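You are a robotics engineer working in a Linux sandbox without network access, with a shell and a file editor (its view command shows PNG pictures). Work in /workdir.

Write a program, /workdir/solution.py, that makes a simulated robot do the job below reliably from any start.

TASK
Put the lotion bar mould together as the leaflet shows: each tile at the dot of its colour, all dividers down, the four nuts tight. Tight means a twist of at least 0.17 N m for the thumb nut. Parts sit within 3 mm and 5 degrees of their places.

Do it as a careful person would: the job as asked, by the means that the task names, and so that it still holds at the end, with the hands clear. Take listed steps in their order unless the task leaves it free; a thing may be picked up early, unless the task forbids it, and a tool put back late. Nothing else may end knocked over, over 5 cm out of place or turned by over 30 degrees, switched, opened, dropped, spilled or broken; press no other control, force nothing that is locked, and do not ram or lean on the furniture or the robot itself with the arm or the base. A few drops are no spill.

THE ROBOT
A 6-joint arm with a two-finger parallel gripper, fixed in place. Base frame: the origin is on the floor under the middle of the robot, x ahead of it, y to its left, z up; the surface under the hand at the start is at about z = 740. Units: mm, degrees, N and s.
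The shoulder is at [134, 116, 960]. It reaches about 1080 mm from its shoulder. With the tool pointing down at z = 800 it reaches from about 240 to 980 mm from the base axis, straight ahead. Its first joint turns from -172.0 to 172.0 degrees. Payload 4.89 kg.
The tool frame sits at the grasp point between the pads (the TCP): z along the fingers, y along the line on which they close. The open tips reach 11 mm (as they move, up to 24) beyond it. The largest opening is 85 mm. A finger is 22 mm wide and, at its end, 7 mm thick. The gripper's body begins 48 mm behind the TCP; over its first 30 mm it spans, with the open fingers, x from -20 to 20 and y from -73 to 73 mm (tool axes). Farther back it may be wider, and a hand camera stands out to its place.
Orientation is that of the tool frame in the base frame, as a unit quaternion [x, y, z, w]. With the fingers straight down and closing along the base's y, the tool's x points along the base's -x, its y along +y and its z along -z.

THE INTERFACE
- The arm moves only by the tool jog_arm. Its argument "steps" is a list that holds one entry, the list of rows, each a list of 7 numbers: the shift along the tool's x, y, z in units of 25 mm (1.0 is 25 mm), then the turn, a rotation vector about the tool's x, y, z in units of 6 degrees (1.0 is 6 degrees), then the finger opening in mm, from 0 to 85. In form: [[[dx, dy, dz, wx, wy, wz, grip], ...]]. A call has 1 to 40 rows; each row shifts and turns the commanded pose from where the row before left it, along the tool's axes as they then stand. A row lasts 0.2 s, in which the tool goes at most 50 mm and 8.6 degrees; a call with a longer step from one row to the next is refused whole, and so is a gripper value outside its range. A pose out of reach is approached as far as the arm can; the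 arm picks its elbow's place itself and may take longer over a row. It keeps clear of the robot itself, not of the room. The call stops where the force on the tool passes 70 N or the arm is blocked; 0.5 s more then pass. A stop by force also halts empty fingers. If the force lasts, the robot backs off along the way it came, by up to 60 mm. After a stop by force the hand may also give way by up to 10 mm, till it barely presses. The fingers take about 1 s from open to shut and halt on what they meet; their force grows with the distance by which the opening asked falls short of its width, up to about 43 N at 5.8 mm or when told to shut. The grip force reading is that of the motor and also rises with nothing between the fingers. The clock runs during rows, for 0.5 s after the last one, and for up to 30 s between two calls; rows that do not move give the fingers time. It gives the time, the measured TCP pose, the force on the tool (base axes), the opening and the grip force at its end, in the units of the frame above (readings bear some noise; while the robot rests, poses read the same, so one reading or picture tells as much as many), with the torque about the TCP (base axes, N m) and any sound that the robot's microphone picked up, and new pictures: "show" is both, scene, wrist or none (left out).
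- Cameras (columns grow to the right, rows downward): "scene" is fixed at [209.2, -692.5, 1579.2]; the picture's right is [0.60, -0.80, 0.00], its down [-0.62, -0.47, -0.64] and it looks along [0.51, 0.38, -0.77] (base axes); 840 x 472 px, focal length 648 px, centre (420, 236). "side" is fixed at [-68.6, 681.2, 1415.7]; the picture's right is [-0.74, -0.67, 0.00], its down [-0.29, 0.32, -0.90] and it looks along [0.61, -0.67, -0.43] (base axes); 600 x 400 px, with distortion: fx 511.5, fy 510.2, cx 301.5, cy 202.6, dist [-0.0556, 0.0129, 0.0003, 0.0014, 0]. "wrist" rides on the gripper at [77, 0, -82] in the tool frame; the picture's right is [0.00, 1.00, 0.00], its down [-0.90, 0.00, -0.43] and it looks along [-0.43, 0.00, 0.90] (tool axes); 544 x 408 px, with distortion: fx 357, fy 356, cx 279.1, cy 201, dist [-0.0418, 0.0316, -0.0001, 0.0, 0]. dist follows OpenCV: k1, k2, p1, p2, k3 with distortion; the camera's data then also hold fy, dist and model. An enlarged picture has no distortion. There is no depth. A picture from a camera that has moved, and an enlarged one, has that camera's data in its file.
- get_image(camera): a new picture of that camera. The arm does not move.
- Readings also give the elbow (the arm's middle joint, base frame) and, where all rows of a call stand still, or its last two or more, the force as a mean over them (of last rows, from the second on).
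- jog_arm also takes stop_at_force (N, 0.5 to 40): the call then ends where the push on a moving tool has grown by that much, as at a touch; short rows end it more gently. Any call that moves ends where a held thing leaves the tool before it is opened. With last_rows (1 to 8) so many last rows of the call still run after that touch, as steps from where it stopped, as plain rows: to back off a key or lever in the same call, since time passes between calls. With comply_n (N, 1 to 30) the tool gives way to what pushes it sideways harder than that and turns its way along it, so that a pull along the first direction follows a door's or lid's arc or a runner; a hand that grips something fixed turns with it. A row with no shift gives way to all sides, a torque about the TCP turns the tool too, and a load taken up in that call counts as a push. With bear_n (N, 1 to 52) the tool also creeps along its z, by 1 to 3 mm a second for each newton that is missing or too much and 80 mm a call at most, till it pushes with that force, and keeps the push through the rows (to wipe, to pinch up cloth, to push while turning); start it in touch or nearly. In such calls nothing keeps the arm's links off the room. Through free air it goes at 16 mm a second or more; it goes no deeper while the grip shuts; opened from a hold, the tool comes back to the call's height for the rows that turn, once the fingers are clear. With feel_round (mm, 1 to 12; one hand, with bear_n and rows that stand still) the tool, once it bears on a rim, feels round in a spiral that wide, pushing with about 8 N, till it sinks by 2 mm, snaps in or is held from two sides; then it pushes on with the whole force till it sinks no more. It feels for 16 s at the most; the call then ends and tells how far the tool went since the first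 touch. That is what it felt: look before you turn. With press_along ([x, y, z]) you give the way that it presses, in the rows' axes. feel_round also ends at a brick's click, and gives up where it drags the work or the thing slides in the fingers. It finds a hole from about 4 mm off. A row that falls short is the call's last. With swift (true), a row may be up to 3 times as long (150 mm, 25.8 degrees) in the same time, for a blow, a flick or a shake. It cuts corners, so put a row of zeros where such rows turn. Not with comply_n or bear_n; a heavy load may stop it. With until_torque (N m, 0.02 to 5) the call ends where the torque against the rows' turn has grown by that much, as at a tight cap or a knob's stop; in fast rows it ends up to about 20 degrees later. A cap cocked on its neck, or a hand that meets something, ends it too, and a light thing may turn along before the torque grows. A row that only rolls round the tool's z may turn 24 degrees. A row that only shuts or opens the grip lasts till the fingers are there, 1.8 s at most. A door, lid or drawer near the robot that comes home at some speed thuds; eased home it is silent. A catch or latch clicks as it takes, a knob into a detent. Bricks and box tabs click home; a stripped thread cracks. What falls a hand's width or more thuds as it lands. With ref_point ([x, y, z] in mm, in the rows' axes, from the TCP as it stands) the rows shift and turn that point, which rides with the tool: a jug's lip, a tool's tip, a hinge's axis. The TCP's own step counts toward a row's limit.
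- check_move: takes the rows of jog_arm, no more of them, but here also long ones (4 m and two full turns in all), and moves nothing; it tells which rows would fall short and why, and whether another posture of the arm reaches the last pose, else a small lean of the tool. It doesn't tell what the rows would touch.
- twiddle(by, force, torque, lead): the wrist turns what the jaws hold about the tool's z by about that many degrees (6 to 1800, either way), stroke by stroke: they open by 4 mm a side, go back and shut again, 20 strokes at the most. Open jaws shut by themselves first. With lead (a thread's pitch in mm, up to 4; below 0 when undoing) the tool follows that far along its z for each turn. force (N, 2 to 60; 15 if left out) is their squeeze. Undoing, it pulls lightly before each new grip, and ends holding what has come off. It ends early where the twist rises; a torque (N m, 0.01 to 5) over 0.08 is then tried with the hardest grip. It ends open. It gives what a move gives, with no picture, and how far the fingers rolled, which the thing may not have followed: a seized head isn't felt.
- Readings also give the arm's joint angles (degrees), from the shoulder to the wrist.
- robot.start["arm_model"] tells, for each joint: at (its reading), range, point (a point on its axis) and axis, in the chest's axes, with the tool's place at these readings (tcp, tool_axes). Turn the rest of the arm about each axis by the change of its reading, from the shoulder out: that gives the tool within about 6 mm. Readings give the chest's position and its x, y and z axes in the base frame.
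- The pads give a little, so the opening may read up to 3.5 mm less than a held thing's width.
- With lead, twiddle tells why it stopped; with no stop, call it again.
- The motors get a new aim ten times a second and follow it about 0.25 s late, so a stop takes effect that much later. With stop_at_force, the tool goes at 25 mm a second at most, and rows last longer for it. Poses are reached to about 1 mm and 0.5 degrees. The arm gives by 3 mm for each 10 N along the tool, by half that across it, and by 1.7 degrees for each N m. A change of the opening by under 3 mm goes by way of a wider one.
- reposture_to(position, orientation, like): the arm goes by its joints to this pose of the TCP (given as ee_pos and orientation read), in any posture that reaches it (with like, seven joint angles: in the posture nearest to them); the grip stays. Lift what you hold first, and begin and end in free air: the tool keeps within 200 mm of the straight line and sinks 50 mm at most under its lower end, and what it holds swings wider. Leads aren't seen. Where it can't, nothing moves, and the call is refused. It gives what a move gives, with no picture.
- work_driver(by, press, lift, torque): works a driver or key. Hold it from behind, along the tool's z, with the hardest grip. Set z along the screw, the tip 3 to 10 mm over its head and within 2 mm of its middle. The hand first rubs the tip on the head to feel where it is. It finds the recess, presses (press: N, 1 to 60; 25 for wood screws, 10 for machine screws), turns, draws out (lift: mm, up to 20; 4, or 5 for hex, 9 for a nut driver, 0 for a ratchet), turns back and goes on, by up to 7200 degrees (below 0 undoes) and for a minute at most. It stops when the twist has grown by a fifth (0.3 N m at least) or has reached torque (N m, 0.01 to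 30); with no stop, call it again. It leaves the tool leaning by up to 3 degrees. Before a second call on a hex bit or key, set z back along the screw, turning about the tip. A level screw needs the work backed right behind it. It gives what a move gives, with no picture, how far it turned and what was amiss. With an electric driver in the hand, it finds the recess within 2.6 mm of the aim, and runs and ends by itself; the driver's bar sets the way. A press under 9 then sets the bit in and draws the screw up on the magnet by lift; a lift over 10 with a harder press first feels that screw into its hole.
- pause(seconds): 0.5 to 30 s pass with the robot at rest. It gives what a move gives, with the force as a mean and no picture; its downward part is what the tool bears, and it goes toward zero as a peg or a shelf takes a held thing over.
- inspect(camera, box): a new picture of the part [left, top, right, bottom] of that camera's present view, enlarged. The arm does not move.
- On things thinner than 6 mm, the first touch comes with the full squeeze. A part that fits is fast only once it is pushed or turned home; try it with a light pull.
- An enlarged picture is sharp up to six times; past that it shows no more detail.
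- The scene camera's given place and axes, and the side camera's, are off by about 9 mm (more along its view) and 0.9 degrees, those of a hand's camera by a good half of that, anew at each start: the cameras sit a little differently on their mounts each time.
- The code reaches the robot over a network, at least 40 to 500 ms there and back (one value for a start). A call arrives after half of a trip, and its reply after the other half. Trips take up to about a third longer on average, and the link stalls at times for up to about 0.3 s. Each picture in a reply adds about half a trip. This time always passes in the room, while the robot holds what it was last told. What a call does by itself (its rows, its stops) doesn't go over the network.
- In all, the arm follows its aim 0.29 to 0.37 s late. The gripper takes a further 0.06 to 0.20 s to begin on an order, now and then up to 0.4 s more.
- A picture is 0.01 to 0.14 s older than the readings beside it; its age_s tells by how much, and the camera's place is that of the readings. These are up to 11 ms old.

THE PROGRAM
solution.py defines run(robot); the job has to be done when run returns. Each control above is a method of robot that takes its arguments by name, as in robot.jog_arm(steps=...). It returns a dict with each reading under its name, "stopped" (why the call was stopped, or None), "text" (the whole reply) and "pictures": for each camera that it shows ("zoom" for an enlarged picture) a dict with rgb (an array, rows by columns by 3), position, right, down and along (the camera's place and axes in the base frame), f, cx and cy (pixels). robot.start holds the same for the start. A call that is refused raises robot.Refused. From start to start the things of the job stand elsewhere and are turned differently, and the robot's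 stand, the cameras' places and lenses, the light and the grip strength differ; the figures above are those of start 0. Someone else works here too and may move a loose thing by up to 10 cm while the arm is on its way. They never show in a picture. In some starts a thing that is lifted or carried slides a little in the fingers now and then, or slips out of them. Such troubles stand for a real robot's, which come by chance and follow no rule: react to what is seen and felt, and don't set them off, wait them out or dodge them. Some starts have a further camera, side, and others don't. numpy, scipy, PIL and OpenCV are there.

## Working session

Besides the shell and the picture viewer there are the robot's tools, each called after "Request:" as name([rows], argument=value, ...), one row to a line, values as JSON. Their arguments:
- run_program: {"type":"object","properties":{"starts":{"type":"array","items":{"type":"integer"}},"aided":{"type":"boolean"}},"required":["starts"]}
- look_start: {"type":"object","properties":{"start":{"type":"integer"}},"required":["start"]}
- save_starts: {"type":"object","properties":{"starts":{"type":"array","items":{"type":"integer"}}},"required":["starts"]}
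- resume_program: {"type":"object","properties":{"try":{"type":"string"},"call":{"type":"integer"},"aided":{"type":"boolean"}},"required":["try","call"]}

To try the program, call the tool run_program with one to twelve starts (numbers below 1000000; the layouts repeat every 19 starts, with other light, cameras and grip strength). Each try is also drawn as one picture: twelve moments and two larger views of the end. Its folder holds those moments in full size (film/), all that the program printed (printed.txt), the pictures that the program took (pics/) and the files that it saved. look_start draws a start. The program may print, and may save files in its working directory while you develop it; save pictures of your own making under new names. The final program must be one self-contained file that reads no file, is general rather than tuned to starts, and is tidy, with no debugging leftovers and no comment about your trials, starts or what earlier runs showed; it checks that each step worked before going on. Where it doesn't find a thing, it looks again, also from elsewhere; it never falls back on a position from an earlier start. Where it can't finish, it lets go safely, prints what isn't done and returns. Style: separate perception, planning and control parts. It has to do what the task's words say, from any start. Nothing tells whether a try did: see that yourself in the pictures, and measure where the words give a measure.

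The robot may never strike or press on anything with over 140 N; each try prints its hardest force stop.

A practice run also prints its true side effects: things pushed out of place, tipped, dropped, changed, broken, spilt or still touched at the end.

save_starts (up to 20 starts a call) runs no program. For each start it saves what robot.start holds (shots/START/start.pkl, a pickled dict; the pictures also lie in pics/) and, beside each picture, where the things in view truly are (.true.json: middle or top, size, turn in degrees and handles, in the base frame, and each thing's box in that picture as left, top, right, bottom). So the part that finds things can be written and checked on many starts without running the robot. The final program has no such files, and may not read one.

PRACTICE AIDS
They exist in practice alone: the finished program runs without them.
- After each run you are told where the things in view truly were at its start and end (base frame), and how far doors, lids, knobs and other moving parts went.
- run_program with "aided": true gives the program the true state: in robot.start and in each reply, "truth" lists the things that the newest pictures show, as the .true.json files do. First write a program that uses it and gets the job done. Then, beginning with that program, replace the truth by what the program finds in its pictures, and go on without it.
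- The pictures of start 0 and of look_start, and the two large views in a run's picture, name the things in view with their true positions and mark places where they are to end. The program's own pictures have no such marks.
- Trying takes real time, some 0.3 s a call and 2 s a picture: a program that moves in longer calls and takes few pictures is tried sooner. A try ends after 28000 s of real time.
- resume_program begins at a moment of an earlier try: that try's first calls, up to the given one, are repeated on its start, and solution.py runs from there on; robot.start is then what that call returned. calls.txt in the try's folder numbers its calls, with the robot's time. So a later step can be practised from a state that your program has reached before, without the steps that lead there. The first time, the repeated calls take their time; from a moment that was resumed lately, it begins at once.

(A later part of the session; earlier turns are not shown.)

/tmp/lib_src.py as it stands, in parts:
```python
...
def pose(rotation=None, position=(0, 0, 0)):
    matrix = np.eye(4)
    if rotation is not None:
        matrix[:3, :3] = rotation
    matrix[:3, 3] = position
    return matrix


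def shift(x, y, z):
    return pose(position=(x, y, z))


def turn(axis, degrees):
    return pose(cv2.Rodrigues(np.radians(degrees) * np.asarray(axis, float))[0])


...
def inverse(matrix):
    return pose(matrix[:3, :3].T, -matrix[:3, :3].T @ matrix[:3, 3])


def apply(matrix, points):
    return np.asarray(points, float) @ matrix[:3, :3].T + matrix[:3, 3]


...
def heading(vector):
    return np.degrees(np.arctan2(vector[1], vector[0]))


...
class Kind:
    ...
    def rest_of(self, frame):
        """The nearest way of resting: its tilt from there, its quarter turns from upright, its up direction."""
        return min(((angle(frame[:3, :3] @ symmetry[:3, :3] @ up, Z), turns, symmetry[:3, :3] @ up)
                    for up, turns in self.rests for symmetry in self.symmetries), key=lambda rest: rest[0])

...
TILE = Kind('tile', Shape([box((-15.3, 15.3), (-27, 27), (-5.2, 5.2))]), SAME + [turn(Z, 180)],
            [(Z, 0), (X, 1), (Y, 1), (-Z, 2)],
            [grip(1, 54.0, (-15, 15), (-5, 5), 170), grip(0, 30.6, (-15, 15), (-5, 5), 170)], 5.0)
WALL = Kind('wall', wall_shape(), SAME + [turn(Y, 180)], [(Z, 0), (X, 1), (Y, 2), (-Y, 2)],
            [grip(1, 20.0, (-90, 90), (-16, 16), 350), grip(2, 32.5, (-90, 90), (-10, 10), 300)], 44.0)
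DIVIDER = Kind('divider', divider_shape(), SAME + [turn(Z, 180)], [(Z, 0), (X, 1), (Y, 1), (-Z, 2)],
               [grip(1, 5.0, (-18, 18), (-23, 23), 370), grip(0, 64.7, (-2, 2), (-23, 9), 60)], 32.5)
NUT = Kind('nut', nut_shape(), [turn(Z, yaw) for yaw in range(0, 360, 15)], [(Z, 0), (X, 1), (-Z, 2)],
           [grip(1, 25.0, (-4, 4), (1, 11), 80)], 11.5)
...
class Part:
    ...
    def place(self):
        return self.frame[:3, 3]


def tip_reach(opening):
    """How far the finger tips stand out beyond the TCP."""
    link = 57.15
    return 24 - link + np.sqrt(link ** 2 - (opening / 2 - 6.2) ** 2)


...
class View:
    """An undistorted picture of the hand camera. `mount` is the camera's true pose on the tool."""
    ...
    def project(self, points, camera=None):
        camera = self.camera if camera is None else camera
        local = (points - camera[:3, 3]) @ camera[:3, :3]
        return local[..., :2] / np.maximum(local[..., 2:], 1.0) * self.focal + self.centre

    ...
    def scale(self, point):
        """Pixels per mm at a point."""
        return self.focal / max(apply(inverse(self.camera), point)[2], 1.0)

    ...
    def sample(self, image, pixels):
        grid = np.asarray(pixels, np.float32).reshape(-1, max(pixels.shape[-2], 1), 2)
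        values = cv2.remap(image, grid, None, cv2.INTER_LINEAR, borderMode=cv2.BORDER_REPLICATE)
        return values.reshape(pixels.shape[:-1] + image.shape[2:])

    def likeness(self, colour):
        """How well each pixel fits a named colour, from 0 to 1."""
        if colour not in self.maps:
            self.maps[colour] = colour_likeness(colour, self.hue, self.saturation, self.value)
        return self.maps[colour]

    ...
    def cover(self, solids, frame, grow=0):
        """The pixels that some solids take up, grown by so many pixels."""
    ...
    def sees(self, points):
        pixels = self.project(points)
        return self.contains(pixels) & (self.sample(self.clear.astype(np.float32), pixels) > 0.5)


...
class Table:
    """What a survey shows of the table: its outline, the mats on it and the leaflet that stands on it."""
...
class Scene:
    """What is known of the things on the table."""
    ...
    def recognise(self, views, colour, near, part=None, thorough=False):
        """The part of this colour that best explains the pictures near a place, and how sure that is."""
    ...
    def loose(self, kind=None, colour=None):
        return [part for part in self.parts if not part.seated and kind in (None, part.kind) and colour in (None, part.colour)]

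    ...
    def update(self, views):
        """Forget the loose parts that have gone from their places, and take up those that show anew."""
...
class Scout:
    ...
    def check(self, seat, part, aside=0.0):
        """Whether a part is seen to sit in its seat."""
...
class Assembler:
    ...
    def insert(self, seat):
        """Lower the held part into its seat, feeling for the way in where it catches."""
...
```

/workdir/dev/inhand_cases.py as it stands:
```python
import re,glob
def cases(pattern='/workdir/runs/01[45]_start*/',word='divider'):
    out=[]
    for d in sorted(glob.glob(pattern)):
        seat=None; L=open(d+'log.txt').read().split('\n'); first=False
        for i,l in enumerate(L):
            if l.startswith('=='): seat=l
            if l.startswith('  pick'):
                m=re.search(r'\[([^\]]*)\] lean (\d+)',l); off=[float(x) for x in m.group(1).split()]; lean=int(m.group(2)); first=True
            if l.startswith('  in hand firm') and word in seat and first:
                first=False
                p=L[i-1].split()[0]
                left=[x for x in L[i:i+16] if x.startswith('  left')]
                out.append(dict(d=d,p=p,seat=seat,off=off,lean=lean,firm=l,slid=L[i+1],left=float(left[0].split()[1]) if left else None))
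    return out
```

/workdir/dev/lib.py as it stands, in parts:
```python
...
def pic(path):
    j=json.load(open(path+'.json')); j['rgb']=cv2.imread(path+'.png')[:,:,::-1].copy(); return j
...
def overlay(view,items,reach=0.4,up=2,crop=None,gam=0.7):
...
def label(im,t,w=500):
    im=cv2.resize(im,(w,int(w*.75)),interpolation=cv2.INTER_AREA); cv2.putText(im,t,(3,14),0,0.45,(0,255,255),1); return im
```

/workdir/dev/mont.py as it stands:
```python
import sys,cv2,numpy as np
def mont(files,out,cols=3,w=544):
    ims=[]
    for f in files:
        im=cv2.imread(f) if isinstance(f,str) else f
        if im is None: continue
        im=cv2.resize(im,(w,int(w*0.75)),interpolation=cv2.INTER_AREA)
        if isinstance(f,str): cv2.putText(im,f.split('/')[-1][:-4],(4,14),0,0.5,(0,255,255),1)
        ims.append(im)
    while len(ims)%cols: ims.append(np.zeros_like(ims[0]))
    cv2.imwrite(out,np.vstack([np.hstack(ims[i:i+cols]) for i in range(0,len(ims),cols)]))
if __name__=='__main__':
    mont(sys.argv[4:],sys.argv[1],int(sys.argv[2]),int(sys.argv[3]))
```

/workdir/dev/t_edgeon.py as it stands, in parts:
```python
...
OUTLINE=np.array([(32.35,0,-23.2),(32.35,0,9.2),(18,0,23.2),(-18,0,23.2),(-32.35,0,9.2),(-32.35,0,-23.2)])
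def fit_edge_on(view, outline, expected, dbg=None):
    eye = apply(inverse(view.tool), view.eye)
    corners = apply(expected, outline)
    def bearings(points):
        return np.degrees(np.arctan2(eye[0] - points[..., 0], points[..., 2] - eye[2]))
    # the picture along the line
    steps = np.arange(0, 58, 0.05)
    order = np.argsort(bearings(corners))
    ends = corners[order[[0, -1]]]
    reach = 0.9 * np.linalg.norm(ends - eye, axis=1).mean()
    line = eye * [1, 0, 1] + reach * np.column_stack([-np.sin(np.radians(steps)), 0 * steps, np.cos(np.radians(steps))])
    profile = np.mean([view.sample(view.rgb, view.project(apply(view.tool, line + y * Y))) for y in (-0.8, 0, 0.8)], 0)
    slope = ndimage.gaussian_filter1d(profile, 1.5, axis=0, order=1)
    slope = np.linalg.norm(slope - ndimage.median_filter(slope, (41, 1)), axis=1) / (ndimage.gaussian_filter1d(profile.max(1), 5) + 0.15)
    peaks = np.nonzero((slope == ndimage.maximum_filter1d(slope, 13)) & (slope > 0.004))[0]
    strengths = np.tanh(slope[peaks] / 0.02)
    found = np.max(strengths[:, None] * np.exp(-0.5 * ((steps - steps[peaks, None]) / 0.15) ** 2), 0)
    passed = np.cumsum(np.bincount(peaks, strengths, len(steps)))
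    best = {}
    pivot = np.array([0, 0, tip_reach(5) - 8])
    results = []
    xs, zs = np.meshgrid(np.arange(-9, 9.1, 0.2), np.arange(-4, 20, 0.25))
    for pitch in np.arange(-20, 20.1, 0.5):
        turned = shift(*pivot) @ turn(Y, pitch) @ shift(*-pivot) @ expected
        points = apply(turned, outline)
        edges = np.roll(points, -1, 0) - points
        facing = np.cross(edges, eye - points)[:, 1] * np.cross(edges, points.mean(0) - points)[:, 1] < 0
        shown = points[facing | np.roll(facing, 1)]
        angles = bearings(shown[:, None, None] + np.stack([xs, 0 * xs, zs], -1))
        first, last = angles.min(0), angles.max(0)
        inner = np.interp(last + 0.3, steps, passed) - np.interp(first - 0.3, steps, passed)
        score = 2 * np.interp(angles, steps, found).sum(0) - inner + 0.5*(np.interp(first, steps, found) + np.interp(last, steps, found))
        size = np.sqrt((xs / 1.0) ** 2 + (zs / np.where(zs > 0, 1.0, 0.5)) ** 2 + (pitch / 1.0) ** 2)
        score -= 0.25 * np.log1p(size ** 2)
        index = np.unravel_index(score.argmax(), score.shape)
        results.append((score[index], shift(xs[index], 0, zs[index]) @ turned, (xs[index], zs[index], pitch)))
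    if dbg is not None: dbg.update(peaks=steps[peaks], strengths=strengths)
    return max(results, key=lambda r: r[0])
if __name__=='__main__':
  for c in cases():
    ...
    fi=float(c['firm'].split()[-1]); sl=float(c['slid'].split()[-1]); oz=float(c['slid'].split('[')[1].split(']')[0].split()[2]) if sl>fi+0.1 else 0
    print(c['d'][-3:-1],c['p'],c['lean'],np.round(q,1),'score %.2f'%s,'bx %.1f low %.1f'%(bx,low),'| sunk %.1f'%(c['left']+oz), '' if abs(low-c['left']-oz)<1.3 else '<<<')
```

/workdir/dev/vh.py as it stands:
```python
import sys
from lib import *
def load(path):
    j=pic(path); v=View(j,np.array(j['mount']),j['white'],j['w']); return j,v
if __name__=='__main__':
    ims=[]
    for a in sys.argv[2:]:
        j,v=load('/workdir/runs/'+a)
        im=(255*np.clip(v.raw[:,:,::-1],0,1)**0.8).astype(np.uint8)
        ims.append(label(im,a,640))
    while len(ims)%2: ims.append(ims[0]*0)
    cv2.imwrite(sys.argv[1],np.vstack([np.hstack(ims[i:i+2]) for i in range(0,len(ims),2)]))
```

```bash
cd /workdir/dev; export OMP_NUM_THREADS=1; python3 - <<'EOF'
import re
s=open('t_edgeon.py').read()
a=s.index('def fit_edge_on'); b=s.index("if __name__")
s=s[:a]+'''def fit_edge_on(view, outline, expected, dbg=None):
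    eye = apply(inverse(view.tool), view.eye)

    def bearings(points):
        return np.degrees(np.arctan2(eye[0] - points[..., 0], points[..., 2] - eye[2]))

    def shown(frame):
        points = apply(frame, outline)
        edges = np.roll(points, -1, 0) - points
        facing = np.cross(edges, eye - points)[:, 1] * np.cross(edges, points.mean(0) - points)[:, 1] < 0
        points = points[facing | np.roll(facing, 1)]
        return points[np.argsort(bearings(points))]

    steps, corners = np.arange(0, 58, 0.05), shown(expected)
    reaches = np.interp(steps, bearings(corners), np.linalg.norm(corners - eye, axis=1))
    line = eye * [1, 0, 1] + reaches[:, None] * np.column_stack([-np.sin(np.radians(steps)), 0 * steps, np.cos(np.radians(steps))])
    profiles = np.array([view.sample(view.rgb, view.project(apply(view.tool, line + y * Y))) for y in (-1, 0, 1)])
    slope = np.median(ndimage.gaussian_filter1d(profiles, 1.5, axis=1, order=1), 0)
    slope = np.linalg.norm(slope - ndimage.median_filter(slope, (41, 1)), axis=1) / (ndimage.gaussian_filter1d(profiles[1].max(1), 5) + 0.2)
    peaks = np.nonzero(slope == ndimage.maximum_filter1d(slope, 13))[0]
    strengths = np.tanh(slope[peaks] / S0) ** 2
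    found = np.max(strengths[:, None] * np.exp(-0.5 * ((steps - steps[peaks, None]) / SIG) ** 2), 0)
    passed = np.cumsum(np.bincount(peaks, strengths, len(steps)))
    pivot = np.array([0, 0, tip_reach(5) - 8])
    results = []
    xs, zs = np.meshgrid(np.arange(-9, 9.1, 0.2), np.arange(-4, 20, 0.25))
    for pitch in np.arange(-20, 20.1, 0.5):
        turned = shift(*pivot) @ turn(Y, pitch) @ shift(*-pivot) @ expected
        angles = bearings(shown(turned)[:, None, None] + np.stack([xs, 0 * xs, zs], -1))
        marks = np.interp(angles, steps, found)
        inner = np.interp(np.minimum(angles[1] - 0.4, angles[0] + 6), steps, passed) - np.interp(angles[0] + 0.4, steps, passed)
        score = marks[0] + marks[-1] + 0.7 * marks[1:-1].max(0, initial=0) - inner.clip(0)
        score -= PRI * np.log1p((xs / 1.5) ** 2 + (zs / np.where(zs > 0, 1.0, 0.5)) ** 2 + (pitch / 1.0) ** 2)
        index = np.unravel_index(score.argmax(), score.shape)
        results.append((score[index], shift(xs[index], 0, zs[index]) @ turned, (xs[index], zs[index], pitch)))
    if dbg is not None: dbg.update(peaks=steps[peaks], strengths=strengths)
    return max(results, key=lambda r: r[0])
S0,SIG,PRI=0.025,0.2,0.12
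'''+s[b:]
s=s.replace("'| sunk %.1f'%(c['left']+oz),","'| sunk %.1f'%(c['left']+oz), np.array(j['mount'])[:3,3].round(),")
open('t_edgeon.py','w').write(s)
EOF
python3 t_edgeon.py
```

```text
39 p060 0 [ 0.4  0.2 -1. ] score 1.25 bx -0.3 low 0.6 | sunk 0.3 [ 71. -10. -81.] 
39 p066 0 [ 4.4 13.  -6.5] score 1.57 bx 0.1 low 16.4 | sunk -0.2 [ 71. -10. -81.] <<<
39 p074 0 [ 6. 12. -8.] score 1.81 bx 0.7 low 16.1 | sunk -0.1 [ 71. -10. -81.] <<<
39 p080 0 [ 8.   7.8 -4.5] score 1.86 bx 5.0 low 10.2 | sunk -0.1 [ 71. -10. -81.] <<<
39 p086 0 [ 3.6 14.2 -7.5] score 1.75 bx -1.4 low 18.1 | sunk 32.9 [ 71. -10. -81.] <<<
39 p094 15 [-0.2 16.  11. ] score 0.91 bx 6.9 low 23.1 | sunk 1.2 [ 71. -10. -81.] <<<
40 p060 0 [-0.   0.5  0. ] score 2.08 bx -0.0 low 0.5 | sunk -0.0 [ 70.   3. -80.] 
40 p066 0 [0.6 1.  0. ] score 2.17 bx 0.6 low 1.0 | sunk -0.3 [ 70.   3. -80.] 
40 p072 0 [-0.6  0.8  0. ] score 2.27 bx -0.6 low 0.8 | sunk 0.1 [ 70.   3. -80.] 
40 p078 0 [ 0.4  1.2 -0.5] score 2.03 bx 0.1 low 1.5 | sunk -0.3 [ 70.   3. -80.] <<<
40 p084 0 [ 0.4  0.2 -1. ] score 2.32 bx -0.3 low 0.8 | sunk -0.2 [ 70.   3. -80.] 
40 p090 0 [-0.4 -0.5 -1. ] score 2.29 bx -1.1 low -0.1 | sunk -0.3 [ 70.   3. -80.] 
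41 p060 0 [-0.2  0.2 -1. ] score 1.95 bx -0.9 low 0.8 | sunk 0.4 [ 76.  -2. -86.] 
41 p070 0 [-0.4  0.   0. ] score 2.29 bx -0.4 low -0.0 | sunk 0.1 [ 76.  -2. -86.] 
41 p082 0 [-0.8  2.  -1. ] score 2.13 bx -1.5 low 2.6 | sunk -0.1 [ 76.  -2. -86.] <<<
41 p101 0 [-1.6  0.   0. ] score 2.40 bx -1.6 low 0.0 | sunk -0.1 [ 76.  -2. -86.] 
41 p114 15 [ 7.8  2.  -1.5] score 1.20 bx 6.8 low 4.5 | sunk -0.0 [ 76.  -2. -86.] <<<
41 p128 15 [ 2.8 16.   2. ] score 1.18 bx 4.1 low 17.6 | sunk -0.2 [ 76.  -2. -86.] <<<
42 p060 0 [-0.4 -0.2 -1. ] score 2.10 bx -1.1 low 0.3 | sunk -0.5 [ 74.   1. -70.] 
42 p066 0 [ 0.4  0.  -1.5] score 2.07 bx -0.6 low 0.8 | sunk -0.6 [ 74.   1. -70.] <<<
42 p072 0 [ 0.6  0.  -1. ] score 1.74 bx -0.1 low 0.4 | sunk -0.7 [ 74.   1. -70.] 
42 p078 0 [ 0.2 -0.2 -0.5] score 2.43 bx -0.1 low 0.0 | sunk -0.2 [ 74.   1. -70.] 
42 p084 0 [ 1.  -0.8 -1. ] score 2.32 bx 0.3 low -0.4 | sunk -0.3 [ 74.   1. -70.] 
42 p090 15 [ 7.4  2.2 -1.5] score 1.61 bx 6.4 low 4.6 | sunk -0.2 [ 74.   1. -70.] <<<
43 p078 0 [-1.   6.2 -1. ] score 1.78 bx -1.7 low 6.8 | sunk 3.2 [ 80.  -1. -94.] <<<
43 p087 0 [ 0.2  1.  -1. ] score 2.25 bx -0.5 low 1.6 | sunk -0.8 [ 80.  -1. -94.] <<<
43 p095 0 [ 0.2  0.2 -0.5] score 2.19 bx -0.1 low 0.5 | sunk -0.2 [ 80.  -1. -94.] 
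43 p101 0 [-0.6  1.2 -1. ] score 2.37 bx -1.3 low 1.8 | sunk -0.0 [ 80.  -1. -94.] <<<
43 p107 0 [-0.   1.8 -1. ] score 2.34 bx -0.7 low 2.1 | sunk -0.3 [ 80.  -1. -94.] <<<
43 p113 0 [-1.4  5.5 -0.5] score 2.16 bx -1.7 low 5.7 | sunk 2.7 [ 80.  -1. -94.] <<<
44 p060 0 [-0.6 -2.2 -1.5] score 1.95 bx -1.6 low -1.5 | sunk 0.5 [ 76.   4. -74.] <<<
44 p066 0 [-0.4  0.  -1. ] score 2.26 bx -1.1 low 0.4 | sunk -0.3 [ 76.   4. -74.] 
44 p072 0 [-0.2 -0.2 -1. ] score 2.39 bx -0.9 low 0.3 | sunk -0.1 [ 76.   4. -74.] 
44 p078 0 [-0.2  0.8 -1. ] score 2.26 bx -0.9 low 1.3 | sunk 0.1 [ 76.   4. -74.] 
44 p084 15 [6.8 1.2 1.5] score 1.60 bx 7.8 low 4.1 | sunk 28.3 [ 76.   4. -74.] <<<
44 p090 15 [ 8.6 -0.2 -2. ] score 1.61 bx 7.3 low 2.6 | sunk -0.2 [ 76.   4. -74.] <<<
46 p068 0 [ 0.6  0.2 -1.5] score 2.33 bx -0.4 low 0.8 | sunk -0.1 [ 76.   0. -80.] 
46 p074 0 [-0.   0.2 -1.5] score 2.40 bx -1.0 low 1.1 | sunk 30.8 [ 76.   0. -80.] <<<
46 p083 0 [ 0.8  0.2 -1. ] score 2.39 bx 0.1 low 0.8 | sunk 2.0 [ 76.   0. -80.] 
46 p089 0 [ 0.6 -0.8 -1.5] score 2.33 bx -0.4 low 0.1 | sunk 0.2 [ 76.   0. -80.] 
46 p095 0 [-0.2  0.  -1. ] score 2.31 bx -0.9 low 0.6 | sunk 0.4 [ 76.   0. -80.] 
46 p101 0 [ 0.4 -0.2 -1. ] score 2.37 bx -0.3 low 0.3 | sunk -0.1 [ 76.   0. -80.] 
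50 p066 0 [-1.6  0.8 -1.5] score 1.74 bx -2.6 low 1.5 | sunk 0.0 [ 78.   3. -73.] <<<
50 p072 0 [-0.6 -1.  -1.5] score 2.13 bx -1.6 low -0.4 | sunk 0.3 [ 78.   3. -73.] 
50 p078 0 [-0.8  1.  -1.5] score 2.17 bx -1.8 low 1.8 | sunk 0.6 [ 78.   3. -73.] 
50 p084 0 [ 1.   0.  -1.5] score 2.37 bx -0.0 low 0.8 | sunk 0.1 [ 78.   3. -73.] 
50 p090 0 [ 0.2  0.  -1.5] score 2.36 bx -0.8 low 0.7 | sunk 0.2 [ 78.   3. -73.] 
50 p096 0 [-1.4  1.  -1.5] score 2.38 bx -2.4 low 1.8 | sunk 0.4 [ 78.   3. -73.] <<<
52 p070 0 [-1.   0.8 -1. ] score 1.71 bx -1.7 low 1.3 | sunk -0.4 [ 71.  -4. -87.] <<<
52 p076 0 [-0.8  2.2 -1. ] score 1.82 bx -1.5 low 2.8 | sunk -0.0 [ 71.  -4. -87.] <<<
52 p082 0 [ 1.4 16.5 -1.5] score 1.47 bx 0.5 low 17.1 | sunk 16.8 [ 71.  -4. -87.] 
52 p091 15 [  6.   -1.8 -15. ] score 1.61 bx -4.0 low 8.0 | sunk -0.5 [ 71.  -4. -87.] <<<
52 p102 15 [ -2.    3.2 -11. ] score 1.47 bx -9.3 low 8.9 | sunk 6.9 [ 71.  -4. -87.] <<<
52 p119 30 [ 9.   1.8 -5. ] score 1.05 bx 6.3 low 7.1 | sunk 0.1 [ 71.  -4. -87.] <<<
52 p141 0 [-0.8  1.8 -1. ] score 1.73 bx -1.5 low 2.3 | sunk -0.3 [ 71.  -4. -87.] <<<
53 p078 0 [ 1.  -0.2 -2. ] score 2.12 bx -0.3 low 0.9 | sunk 0.3 [ 78.   2. -81.] 
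53 p084 0 [-0.   4.8 -1.5] score 2.15 bx -1.0 low 5.6 | sunk 36.3 [ 78.   2. -81.] <<<
53 p093 0 [-0.2 -0.5 -1. ] score 2.16 bx -0.9 low -0.1 | sunk -0.0 [ 78.   2. -81.] 
53 p104 0 [ 0.2  0.8 -1.5] score 2.32 bx -0.8 low 1.6 | sunk 0.3 [ 78.   2. -81.] 
53 p110 0 [-0.4 -0.5 -1. ] score 2.38 bx -1.1 low 0.1 | sunk 0.1 [ 78.   2. -81.] 
53 p116 0 [ 0.4  0.5 -1. ] score 2.34 bx -0.3 low 1.1 | sunk 0.0 [ 78.   2. -81.] 
54 p060 0 [-1.8  1.5  0. ] score 2.38 bx -1.8 low 1.5 | sunk 0.1 [ 78.   4. -87.] <<<
54 p066 0 [-0.8  0.5  0. ] score 2.39 bx -0.8 low 0.5 | sunk 0.1 [ 78.   4. -87.] 
54 p072 0 [-0.8  0.   0. ] score 2.56 bx -0.8 low 0.0 | sunk -0.1 [ 78.   4. -87.] 
54 p078 0 [-0.4  1.8  0. ] score 2.41 bx -0.4 low 1.7 | sunk 0.2 [ 78.   4. -87.] <<<
54 p084 0 [-1.4  1.5  0. ] score 1.80 bx -1.4 low 1.5 | sunk -0.3 [ 78.   4. -87.] <<<
54 p090 0 [ 1.2  0.2 -1. ] score 2.12 bx 0.6 low 0.5 | sunk 0.2 [ 78.   4. -87.] 
55 p065 0 [ 0.8 -1.  -2.5] score 2.08 bx -0.9 low 0.3 | sunk -0.1 [ 79.   3. -80.] 
55 p071 0 [-0.4  0.  -1.5] score 2.07 bx -1.4 low 0.6 | sunk 0.3 [ 79.   3. -80.] 
55 p077 0 [-0.2  2.  -1. ] score 1.51 bx -0.9 low 2.6 | sunk -0.3 [ 79.   3. -80.] <<<
55 p083 0 [-0.6  0.8 -1. ] score 2.14 bx -1.3 low 1.2 | sunk 0.1 [ 79.   3. -80.] 
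55 p089 0 [-0.4 -0.8 -1.5] score 1.64 bx -1.4 low 0.1 | sunk 6.8 [ 79.   3. -80.] <<<
55 p098 0 [-0.   1.8 -1. ] score 2.03 bx -0.7 low 2.0 | sunk -0.4 [ 79.   3. -80.] <<<
56 p060 0 [-0.4  0.  -1.5] score 2.26 bx -1.4 low 0.8 | sunk -0.5 [ 76.   3. -80.] 
56 p066 0 [ 0.4 -0.2 -1.5] score 2.05 bx -0.6 low 0.6 | sunk -0.7 [ 76.   3. -80.] 
56 p072 0 [ 0.4 -0.5 -1.5] score 2.23 bx -0.6 low 0.3 | sunk -0.5 [ 76.   3. -80.] 
56 p078 0 [ 0.4  0.  -1. ] score 2.33 bx -0.3 low 0.3 | sunk 0.1 [ 76.   3. -80.] 
56 p084 0 [-0.  -0.8 -1. ] score 2.18 bx -0.7 low -0.2 | sunk 0.2 [ 76.   3. -80.] 
56 p090 0 [-0.  -0.2 -1. ] score 2.22 bx -0.7 low 0.3 | sunk -0.3 [ 76.   3. -80.] 
```

```bash
cd /workdir/runs; for d in 014_start39 015_start*; do awk -v d=$d '/^==/{if(n>0&&f>1.5)print d, s, seq; s=$0; seq=""; n=0} /^  left/{if(n==0)f=$2; n++; seq=seq" "$2} /feel_round/{seq=seq" F"} /^  check/{seq=seq" ok"$NF} /^!!/{seq=seq" !!"}END{if(n>0&&f>1.5)print d, s, seq}' $d/log.txt | cut -c1-150; done; echo; for k in tile wall divider nut; do echo $k $(cat 014_start39/log.txt 015_start*/log.txt | grep -c "^  check.*$k"); done; grep -h "^  check" 015_start*/log.txt | awk '{print $NF, $2, $3}' | sort -n | head -12; grep -h feel_round 015_start*/log.txt 014*/log.txt | grep -o "} .*" | cut -c1-210 | sed 's/[0-9.]\+/N/g' | sort | uniq -c
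```

```text
014_start39 == yellow tile 0  1.82 ok0.95
014_start39 == far wall 0  26.3 F ok0.9
014_start39 == divider 5 0  32.9 F ok0.9 ok0.74
014_start39 == nut 1 0  4.08 F ok0.74
015_start40 == far wall 0  9.98 F ok0.88
015_start40 == near wall 0  43.48 F ok0.85
015_start40 == nut 1 0  5.48 F ok0.73
015_start40 == nut 3 0  4.73 F ok0.71
015_start41 == far wall 0  26.72 F ok0.86
015_start41 == nut 3 0  5.16 F ok0.74
015_start42 == far wall 0  32.55 F ok0.9
015_start43 == near wall 1  33.06 F ok0.88
015_start43 == divider 1 0  3.23 F 3.33 3.03 3.56 F 2.96 2.86 2.74 F 2.44 2.24 !!
015_start43 == divider 5 0  2.71 F 2.61 2.41 2.13 F 2.13 2.03 1.72 ok0.91
015_start44 == blue tile 0  5.15 F ok0.93
015_start44 == far wall 0  33.34 F ok0.9
015_start44 == near wall 0  32.69 F ok0.88
015_start44 == divider 1 0  2.02 F ok0.85
015_start44 == divider 5 0  29.89 F ok0.85
015_start46 == yellow tile 0  2.92 F 2.82 2.82 1.37 ok0.97
015_start46 == far wall 0  27.57 F ok0.87
015_start46 == near wall 0  43.25 F 42.05 41.85 43.45 F 42.35 42.35 42.67 F 41.17 41.17 !!
015_start46 == near wall 2  33.23 F ok0.86
015_start46 == divider 2 0  33.16 F 26.86 24.96 28.95 F 26.85 24.85 26.35 F 23.15 22.85 !!
015_start46 == divider 2 1  2.05 F ok0.9
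015_start50 == near wall 0  10.87 F ok0.87
015_start50 == divider 3 0  1.74 ok0.84
015_start52 == divider 3 0  7.56 F 6.26 6.26 6.82 F 5.72 5.82 6.74 F 6.24 6.14 !!
015_start52 == divider 4 1  7.18 F 4.88 4.78 7.34 F 5.34 5.14 6.45 F 5.25 5.15 !!
015_start53 == divider 2 0  33.74 F 33.14 33.04 33.38 F 32.48 32.08 32.59 F 31.69 31.29 !!
015_start54 == near wall 0  33.7 F ok0.88
015_start54 == nut 3 0  3.91 F ok0.76
015_start55 == far wall 0  32.95 F ok0.86
015_start55 == near wall 0  33.05 F ok0.82
015_start55 == divider 2 0  1.85 ok0.85
015_start55 == divider 5 0  6.79 F 5.99 5.99 33.37 F 32.17 31.97 32.53 F 30.73 30.23 !!
015_start56 == far wall 0  25.37 F ok0.87

tile 65
wall 26
divider 75
nut 27
0.66 nut 4
0.66 nut 4
0.67 nut 4
0.67 nut 4
0.69 divider 1
0.71 nut 1
0.71 nut 1
0.71 nut 1
0.71 nut 2
0.71 nut 2
0.71 nut 3
0.71 nut 4
      6 }  ['the tool went since the first touch: [-N, -N, -N]']
      6 }  ['the tool went since the first touch: [-N, N, -N]']
      4 }  ['the tool went since the first touch: [N, -N, -N]']
      5 }  ['the tool went since the first touch: [N, N, -N]']
      1 }  ['the tool went since the first touch: [N, N, N]']
      6 } stopped in row N: it sank and bears again, or is held from two sides; the commanded pose is now the measured  ['the tool went since the first touch: [-N, -N, -N]']
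      1 } stopped in row N: it sank and bears again, or is held from two sides; the commanded pose is now the measured  ['the tool went since the first touch: [-N, -N, N]']
      8 } stopped in row N: it sank and bears again, or is held from two sides; the commanded pose is now the measured  ['the tool went since the first touch: [-N, N, -N]']
      3 } stopped in row N: it sank and bears again, or is held from two sides; the commanded pose is now the measured  ['the tool went since the first touch: [-N, N, N]']
      3 } stopped in row N: it sank and bears again, or is held from two sides; the commanded pose is now the measured  ['the tool went since the first touch: [N, -N, -N]']
      1 } stopped in row N: it sank and bears again, or is held from two sides; the commanded pose is now the measured  ['the tool went since the first touch: [N, -N, N]']
      4 } stopped in row N: it sank and bears again, or is held from two sides; the commanded pose is now the measured  ['the tool went since the first touch: [N, N, -N]']
      1 } stopped in row N: it sank and bears again, or is held from two sides; the commanded pose is now the measured  ['the tool went since the first touch: [N, N, N]']
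```

```bash
cd /workdir/dev; export OMP_NUM_THREADS=1; cat t_plan.py | head -30; cat > rs.py <<'EOF'
"""rebuild the scene of a run at a picture"""
from vh import *
KINDS={k.name:k for k in (TILE,WALL,DIVIDER,NUT)}
def survey_of(d):
    names=sorted(glob.glob(d+'/p[0-9]*.json'))
    first=next(i for i,n in enumerate(names) if 'mould' in json.load(open(n)))
    j=json.load(open(names[first+8]))
    views=[View(pic(n[:-5]),np.array(j['mount']),j['white'],85) for n in names[first-6:first]]
    return views,np.array(j['mould']),j['colours']
_T={}
def scene_at(d,p):
    d='/workdir/runs/'+d
    if d not in _T:
        views,mould,colours=survey_of(d); _T[d]=Table(views,mould)
    j=json.load(open(d+'/'+p+'.json'))
    s=Scene(_T[d],np.array(j['mould']),j['colours']); s.racks=[np.array(r) for r in j['racks']]
    s.parts=[Part(KINDS[k],c,np.array(f),se) for k,c,f,se in j['parts']]
    return s
def views_at(d,*ps): return [load('/workdir/runs/'+d+'/'+p)[1] for p in ps]
EOF
cat > /tmp/s.py <<'EOF'
import sys; sys.path.insert(0,'/workdir/dev')
from rs import *
ims=[]
for st in (41,55,43):
    d='015_start%d'%st
    views,mould,_=survey_of('/workdir/runs/'+d); t=Table(views,mould)
    print(st,[l.corners.round()[:2].tolist() for l in t.leaflets], mould[:3,3])
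    for v in views[3:4]+views[5:6]+views[:1]:
        im=(255*np.clip(v.rgb[:,:,::-1],0,1)).astype(np.uint8)
        m=v.cover(t.leaflets,pose()); im[m&~ndimage.binary_erosion(m,iterations=2)]=(0,0,255)
        m=v.cover(t.mats,pose()); im[m&~ndimage.binary_erosion(m,iterations=1)]=(255,0,0)
        ims.append(label(im,str(st),420))
cv2.imwrite('/tmp/a.png',np.vstack([np.hstack(ims[i:i+3]) for i in range(0,len(ims),3)]))
EOF
python3 /tmp/s.py
```

```text
from lib import *
import lib,time
lib.log=lambda *a:None
cal=pickle.load(open('cal.pkl','rb'))
st=pickle.load(open('/workdir/shots/0/start.pkl','rb')); kin=Kinematics(st)
def scene_of(k):
    f=f'/tmp/scene{k}.pkl'
    D=SURVEYS[k]; mount,m,w,cols=cal[D]
    vs=[View(pic(D+f'v{i}'),mount,w) for i in range(6)]
    s=Scene(Table(vs,m),m,cols)
    if os.path.exists(f): s.parts=[Part({K.name:K for K in (TILE,WALL,DIVIDER,NUT)}[n],c,F) for n,c,F in pickle.load(open(f,'rb'))]
    else: s.update(vs); pickle.dump([(p.kind.name,p.colour,p.frame) for p in s.parts],open(f,'wb'))
    return s
if __name__=='__main__':
    T=lambda p,q:pose(Rotation.from_quat(q).as_matrix(),p)
    print(kin.solve(np.array([T(st['ee_pos'],st['orientation']),T([721.2,-138.6,825.3],[0.166,0.986,0.005,0.001]),T([722.3,-138.4,826.8],[0.996,0.088,-0.002,0.0])])))
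    for K in (TILE,WALL,DIVIDER,NUT):
        t=time.time(); print(K.name,len(grasps(K)[0]),time.time()-t)
41 [[[886.0, -419.0, 740.0], [886.0, 3.0, 740.0]]] [ 684.31 -197.96  748.15]
55 [[[825.0, -395.0, 740.0], [840.0, 28.0, 740.0]]] [ 633.68 -198.14  748.19]
43 [[[786.0, -411.0, 740.0], [786.0, 15.0, 740.0]]] [ 583.59 -197.8   748.39]
```

View /tmp/a.png

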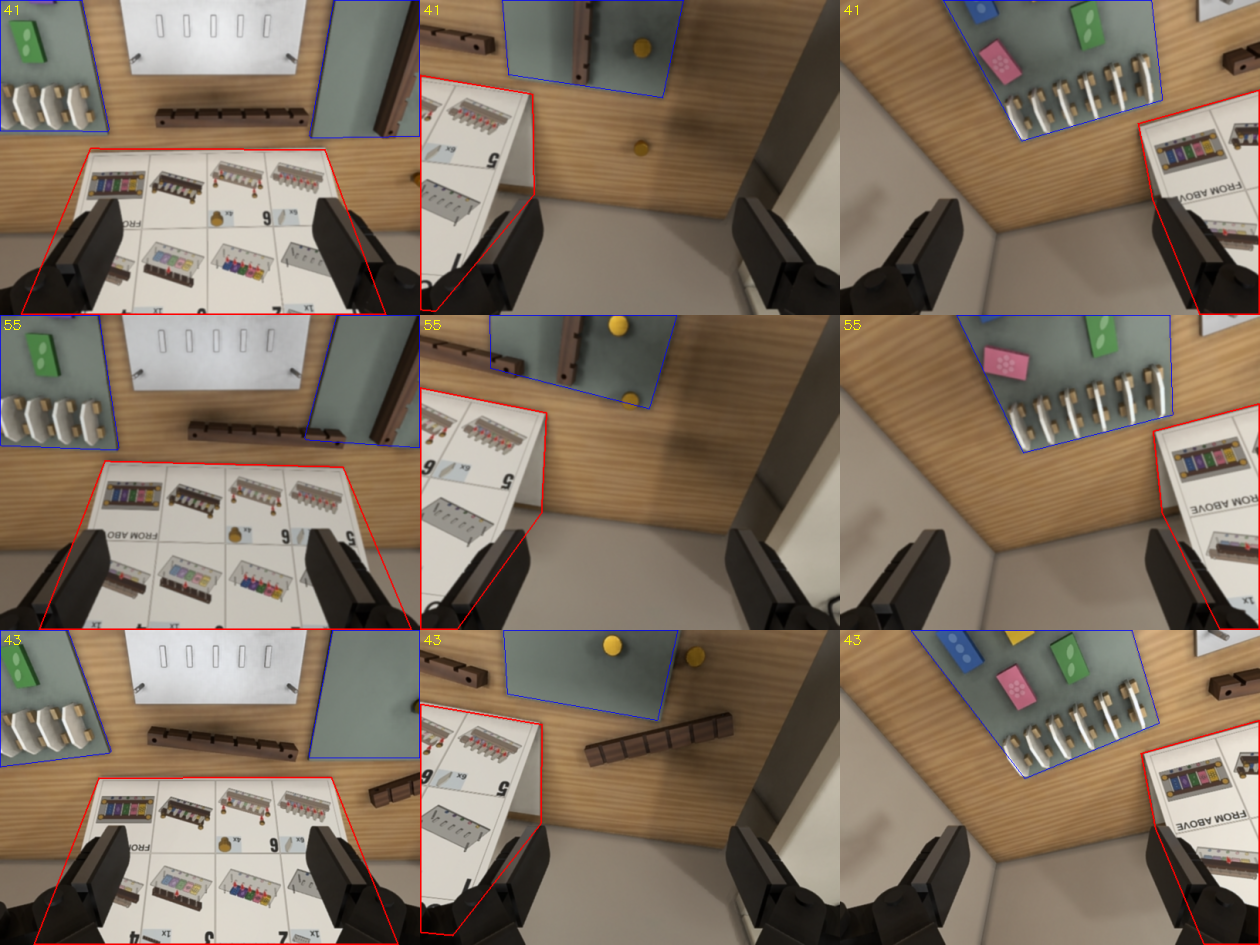

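```bash
cd /workdir/dev; export OMP_NUM_THREADS=1; for s in 43 46 53 55; do grep -A9 "it does not go in" ../runs/015_start$s/log.txt | grep -E "bias|stop_at_force': 3" | tail -2 | cut -c1-90; done; cat > /tmp/s.py <<'EOF'
import sys; sys.path.insert(0,'/workdir/dev')
from rs import *
ims=[]
for st,p0 in ((43,'p082'),(46,'p078'),(53,'p088'),(55,'p093')):
    d='015_start%d'%st
    for k in range(3):
        s=scene_at(d,'p%03d'%(int(p0[1:])+k))
        c=[p for p in s.parts if p.kind is DIVIDER and not p.seated and p.place[0]<500 and p.place[2]<770]
        if c: break
    print(st,[p.place.round() for p in c])
    if not c: continue
    f=c[0].frame; n=0
    for name in sorted(glob.glob('/workdir/runs/'+d+'/p[0-9]*.json'))[int(p0[1:]):int(p0[1:])+45]:
        j,v=load(name[:-5])
        if v.sees(apply(f,DIVIDER.shape.corners)).all() and n<6:
            m=ndimage.binary_erosion(v.cover(DIVIDER.shape.solids,f),iterations=1); ring=v.cover(DIVIDER.shape.solids,f,14)&~v.cover(DIVIDER.shape.solids,f,4)
            w=v.likeness('wood')>0.5
            print('  ',name[-9:-5],'div sat',np.percentile(v.saturation[m],[10,50,90]),'ring',np.percentile(v.saturation[ring],[2,10,50]),'wood',np.percentile(v.saturation[w],[1,10,50]),'hue %.0f %.0f'%(np.median(v.hue[m]),np.median(v.hue[ring])),'val %.2f %.2f'%(np.median(v.value[m]),np.median(v.value[ring])))
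            px=v.project(f[:3,3]); h=int(55*v.scale(f[:3,3]))
            im=cv2.getRectSubPix((255*np.clip(v.rgb[:,:,::-1],0,1)).astype(np.uint8),(2*h,int(1.5*h)),tuple(map(float,px)))
            ims.append(label(im,'%d %s'%(st,name[-9:-5]),200)); n+=1
while len(ims)%6: ims.append(ims[0]*0)
cv2.imwrite('/tmp/a.png',np.vstack([np.hstack(ims[i:i+6]) for i in range(0,len(ims),6)]))
EOF
python3 /tmp/s.py
```

```text
    p081 bias [ 0.71  0.31 -0.53]
    jog 17 [ 423.7 -158.5  785.8] err [-0.7  0.3 10.9] 0.2 F [0.2, 1.0, -0.4] w 4.7 t 881.
    p077 bias [-0.81 -0.04 -0.39]
    jog 17 [ 424.9 -103.4  781.8] err [ 0.  -0.3  8.4] 0.3 F [0.3, 0.3, 0.3] w 4.6 t 830.0
    p087 bias [ 0.99  0.59 -0.22]
    jog 17 [ 474.4 -158.2  787.5] err [ 0.5  0.2 14. ] 0.2 F [0.3, 0.5, -0.1] w 4.8 t 757.
    p092 bias [ 0.9  -0.1  -0.14]
    jog 17 [ 474.1 -159.3  787.7] err [-1.  -0.3 13. ] 0.2 F [-0.3, 0.0, 0.3] w 4.8 t 915.
43 [array([ 423., -157.,  766.])]
   p083 div sat [0.05 0.1  0.36] ring [0.3  0.33 0.39] wood [0.35 0.38 0.42] hue 36 30 val 0.77 0.56
46 [array([422., -98., 764.])]
   p079 div sat [0.07 0.13 0.38] ring [0.32 0.34 0.38] wood [0.35 0.39 0.43] hue 35 29 val 0.69 0.53
   p106 div sat [0.07 0.11 0.16] ring [0.32 0.34 0.38] wood [0.35 0.38 0.42] hue 35 29 val 0.75 0.59
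   p110 div sat [0.21 0.43 0.44] ring [0.42 0.43 0.44] wood [0.35 0.38 0.43] hue 32 33 val 0.50 0.77
   p111 div sat [0.08 0.13 0.37] ring [0.32 0.34 0.38] wood [0.36 0.39 0.43] hue 35 29 val 0.65 0.49
   p114 div sat [0.07 0.1  0.2 ] ring [0.33 0.35 0.39] wood [0.35 0.38 0.42] hue 36 29 val 0.80 0.60
   p118 div sat [0.14 0.41 0.42] ring [0.42 0.43 0.44] wood [0.36 0.41 0.44] hue 32 33 val 0.51 0.76
53 [array([ 474., -157.,  769.])]
   p089 div sat [0.06 0.11 0.37] ring [0.3  0.33 0.4 ] wood [0.36 0.39 0.43] hue 36 30 val 0.67 0.50
   p121 div sat [0.06 0.12 0.34] ring [0.32 0.34 0.39] wood [0.35 0.38 0.42] hue 35 31 val 0.68 0.56
   p125 div sat [0.15 0.41 0.43] ring [0.12 0.42 0.44] wood [0.36 0.41 0.45] hue 32 33 val 0.52 0.69
   p126 div sat [0.06 0.11 0.37] ring [0.3  0.34 0.4 ] wood [0.36 0.39 0.43] hue 35 30 val 0.68 0.50
   p129 div sat [0.06 0.09 0.16] ring [0.32 0.35 0.38] wood [0.35 0.38 0.42] hue 37 30 val 0.84 0.60
   p131 div sat [0.03 0.26 0.4 ] ring [0.41 0.41 0.43] wood [0.35 0.38 0.43] hue 34 33 val 0.65 0.75
55 [array([ 473., -158.,  768.])]
   p094 div sat [0.05 0.11 0.37] ring [0.31 0.34 0.4 ] wood [0.36 0.39 0.42] hue 35 30 val 0.72 0.55
   p105 div sat [0.08 0.15 0.33] ring [0.33 0.36 0.4 ] wood [0.35 0.37 0.41] hue 34 30 val 0.65 0.55
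   p107 div sat [0.03 0.29 0.32] ring [0.4  0.4  0.42] wood [0.35 0.38 0.43] hue 33 33 val 0.59 0.73
   p109 div sat [0.05 0.32 0.36] ring [0.42 0.43 0.45] wood [0.35 0.42 0.45] hue 33 33 val 0.57 0.74
   p110 div sat [0.06 0.09 0.17] ring [0.36 0.37 0.42] wood [0.36 0.39 0.44] hue 38 29 val 0.72 0.49
   p113 div sat [0.06 0.12 0.29] ring [0.32 0.34 0.38] wood [0.35 0.38 0.42] hue 36 30 val 0.73 0.60
```

View /tmp/a.png

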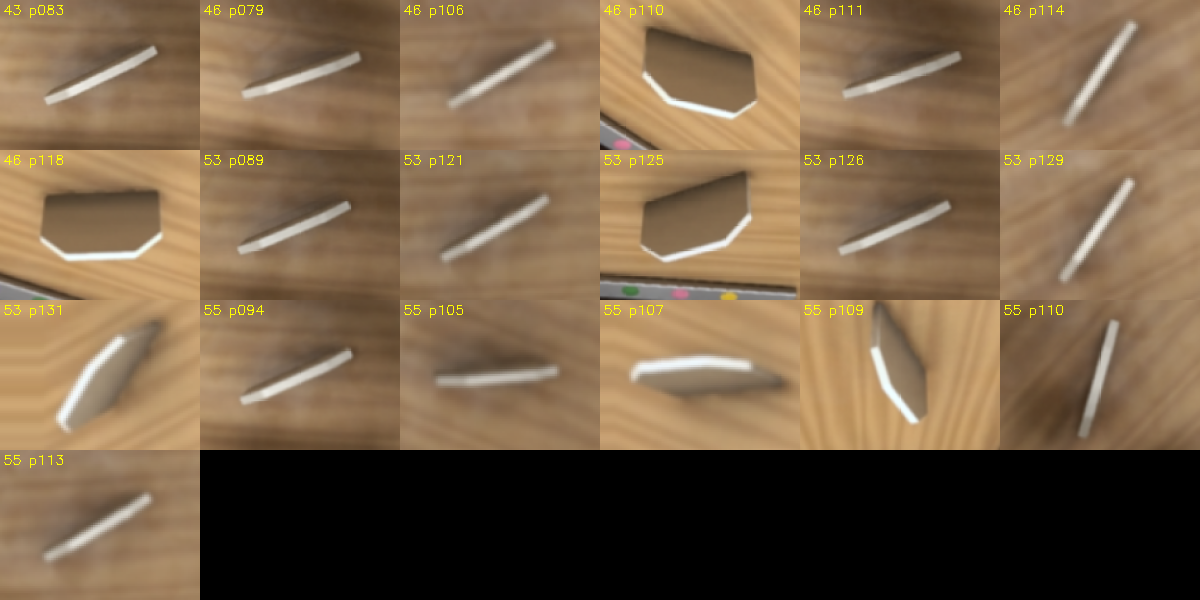

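```bash
cd /workdir/dev; export OMP_NUM_THREADS=1; cat ed.py; cat > /tmp/s.py <<'EOF'
import sys; sys.path.insert(0,'/workdir/dev')
from rs import *
import lib
lib.log=lambda *a:None
d='015_start46'; s=scene_at(d,'p053'); vs=views_at(d,'p052','p053')
w=s.loose(WALL)[0]; print(w.frame)
of=lib.fit_edges
def fe(views,shape,colour,frame,*a,**k):
    r=of(views,shape,colour,frame,*a,**k); print('  start',frame[:3,3].round(1),'yaw %.0f'%heading(frame[:3,1]),np.round(WALL.rest_of(frame)[:2],1),'->',r[0][:3,3].round(1),'yaw %.1f'%heading(r[0][:3,1]),np.round(WALL.rest_of(r[0])[:2],1),round(r[1],2)); return r
lib.fit_edges=fe
p,su=s.recognise(vs,'brown',w.place,w); print(su)
for t in (turn(Z,180),):
    for dx in (-8,-4,0,4,8):
        f,c=fe(vs,WALL.shape,'brown',p.frame@t@shift(dx,0,0),[8,8,4,2.5,2.5,8],[],(6,2.5,1.5,1,.6,.4))
f,c=fe(vs,WALL.shape,'brown',p.frame@t,[8,8,4,2.5,2.5,8],[],(6,2.5,1.5,1,.6,.4))
cv2.imwrite('/tmp/a.png',np.vstack([np.hstack([label(overlay(v,[(WALL.shape,'brown',g)],crop=1.1),'',600) for v in vs]) for g in (p.frame,f)]))
EOF
python3 /tmp/s.py; grep -n "found brown\|review.*brown" ../runs/015_start46/log.txt | head
```

```text
def sub(p,pairs):
    p='/workdir/dev/src/'+p; s=open(p).read()
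    for a,b in pairs:
        if isinstance(a,tuple):
            i=s.index(a[0]); a=s[i:s.index(a[1],i)] if a[1] else s[i:]
        assert a in s,a
        s=s.replace(a,b,1)
    open(p,'w').write(s)
[[  0.99   0.1    0.04 742.49]
 [ -0.1    0.99  -0.   169.64]
 [ -0.04  -0.     1.   769.25]
 [  0.     0.     0.     1.  ]]
  start [742.5 169.6 769. ] yaw -100 [0. 0.] -> [743.  171.7 766. ] yaw -95.1 [1.8 0. ] 0.44
  start [742.5 169.6 769. ] yaw 80 [0. 0.] -> [742.6 172.  765.2] yaw 85.1 [2.5 0. ] 0.52
0.45408373452782136
  start [750.5 171.3 764.8] yaw -95 [2.5 0. ] -> [756.  170.4 765.4] yaw -94.4 [4.1 0. ] 0.85
  start [746.5 171.6 765. ] yaw -95 [2.5 0. ] -> [756.  170.4 765.4] yaw -94.4 [4.1 0. ] 0.85
  start [742.6 172.  765.2] yaw -95 [2.5 0. ] -> [748.4 171.5 764.6] yaw -94.9 [2.9 0. ] 0.49
  start [738.6 172.3 765.3] yaw -95 [2.5 0. ] -> [735.  172.8 764.9] yaw -94.8 [3. 0.] 0.44
  start [734.6 172.7 765.5] yaw -95 [2.5 0. ] -> [725.4 172.7 767.6] yaw -94.4 [4.1 0. ] 0.59
  start [742.6 172.  765.2] yaw -95 [2.5 0. ] -> [748.4 171.5 764.6] yaw -94.9 [2.9 0. ] 0.49
51:found brown [531.  92. 765.] ('wall', array([619.,  97., 765.])) 0.73
52:found brown [733. 171. 765.] ('wall', array([742., 170., 769.])) 0.34
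273:  review True brown [618.6  97.  765.3] ('wall', array([619.1,  97.6, 765.3]), array([0., 0.])) 0.88
306:  review True brown [742.5 169.6 769.2] ('wall', array([742.6, 172. , 765.2]), array([2.5, 0. ])) 0.45
381:  review True brown [382.1 -98.3 756.1] ('wall', array([382.4, -90.5, 756.3]), array([0., 0.])) 0.89
```

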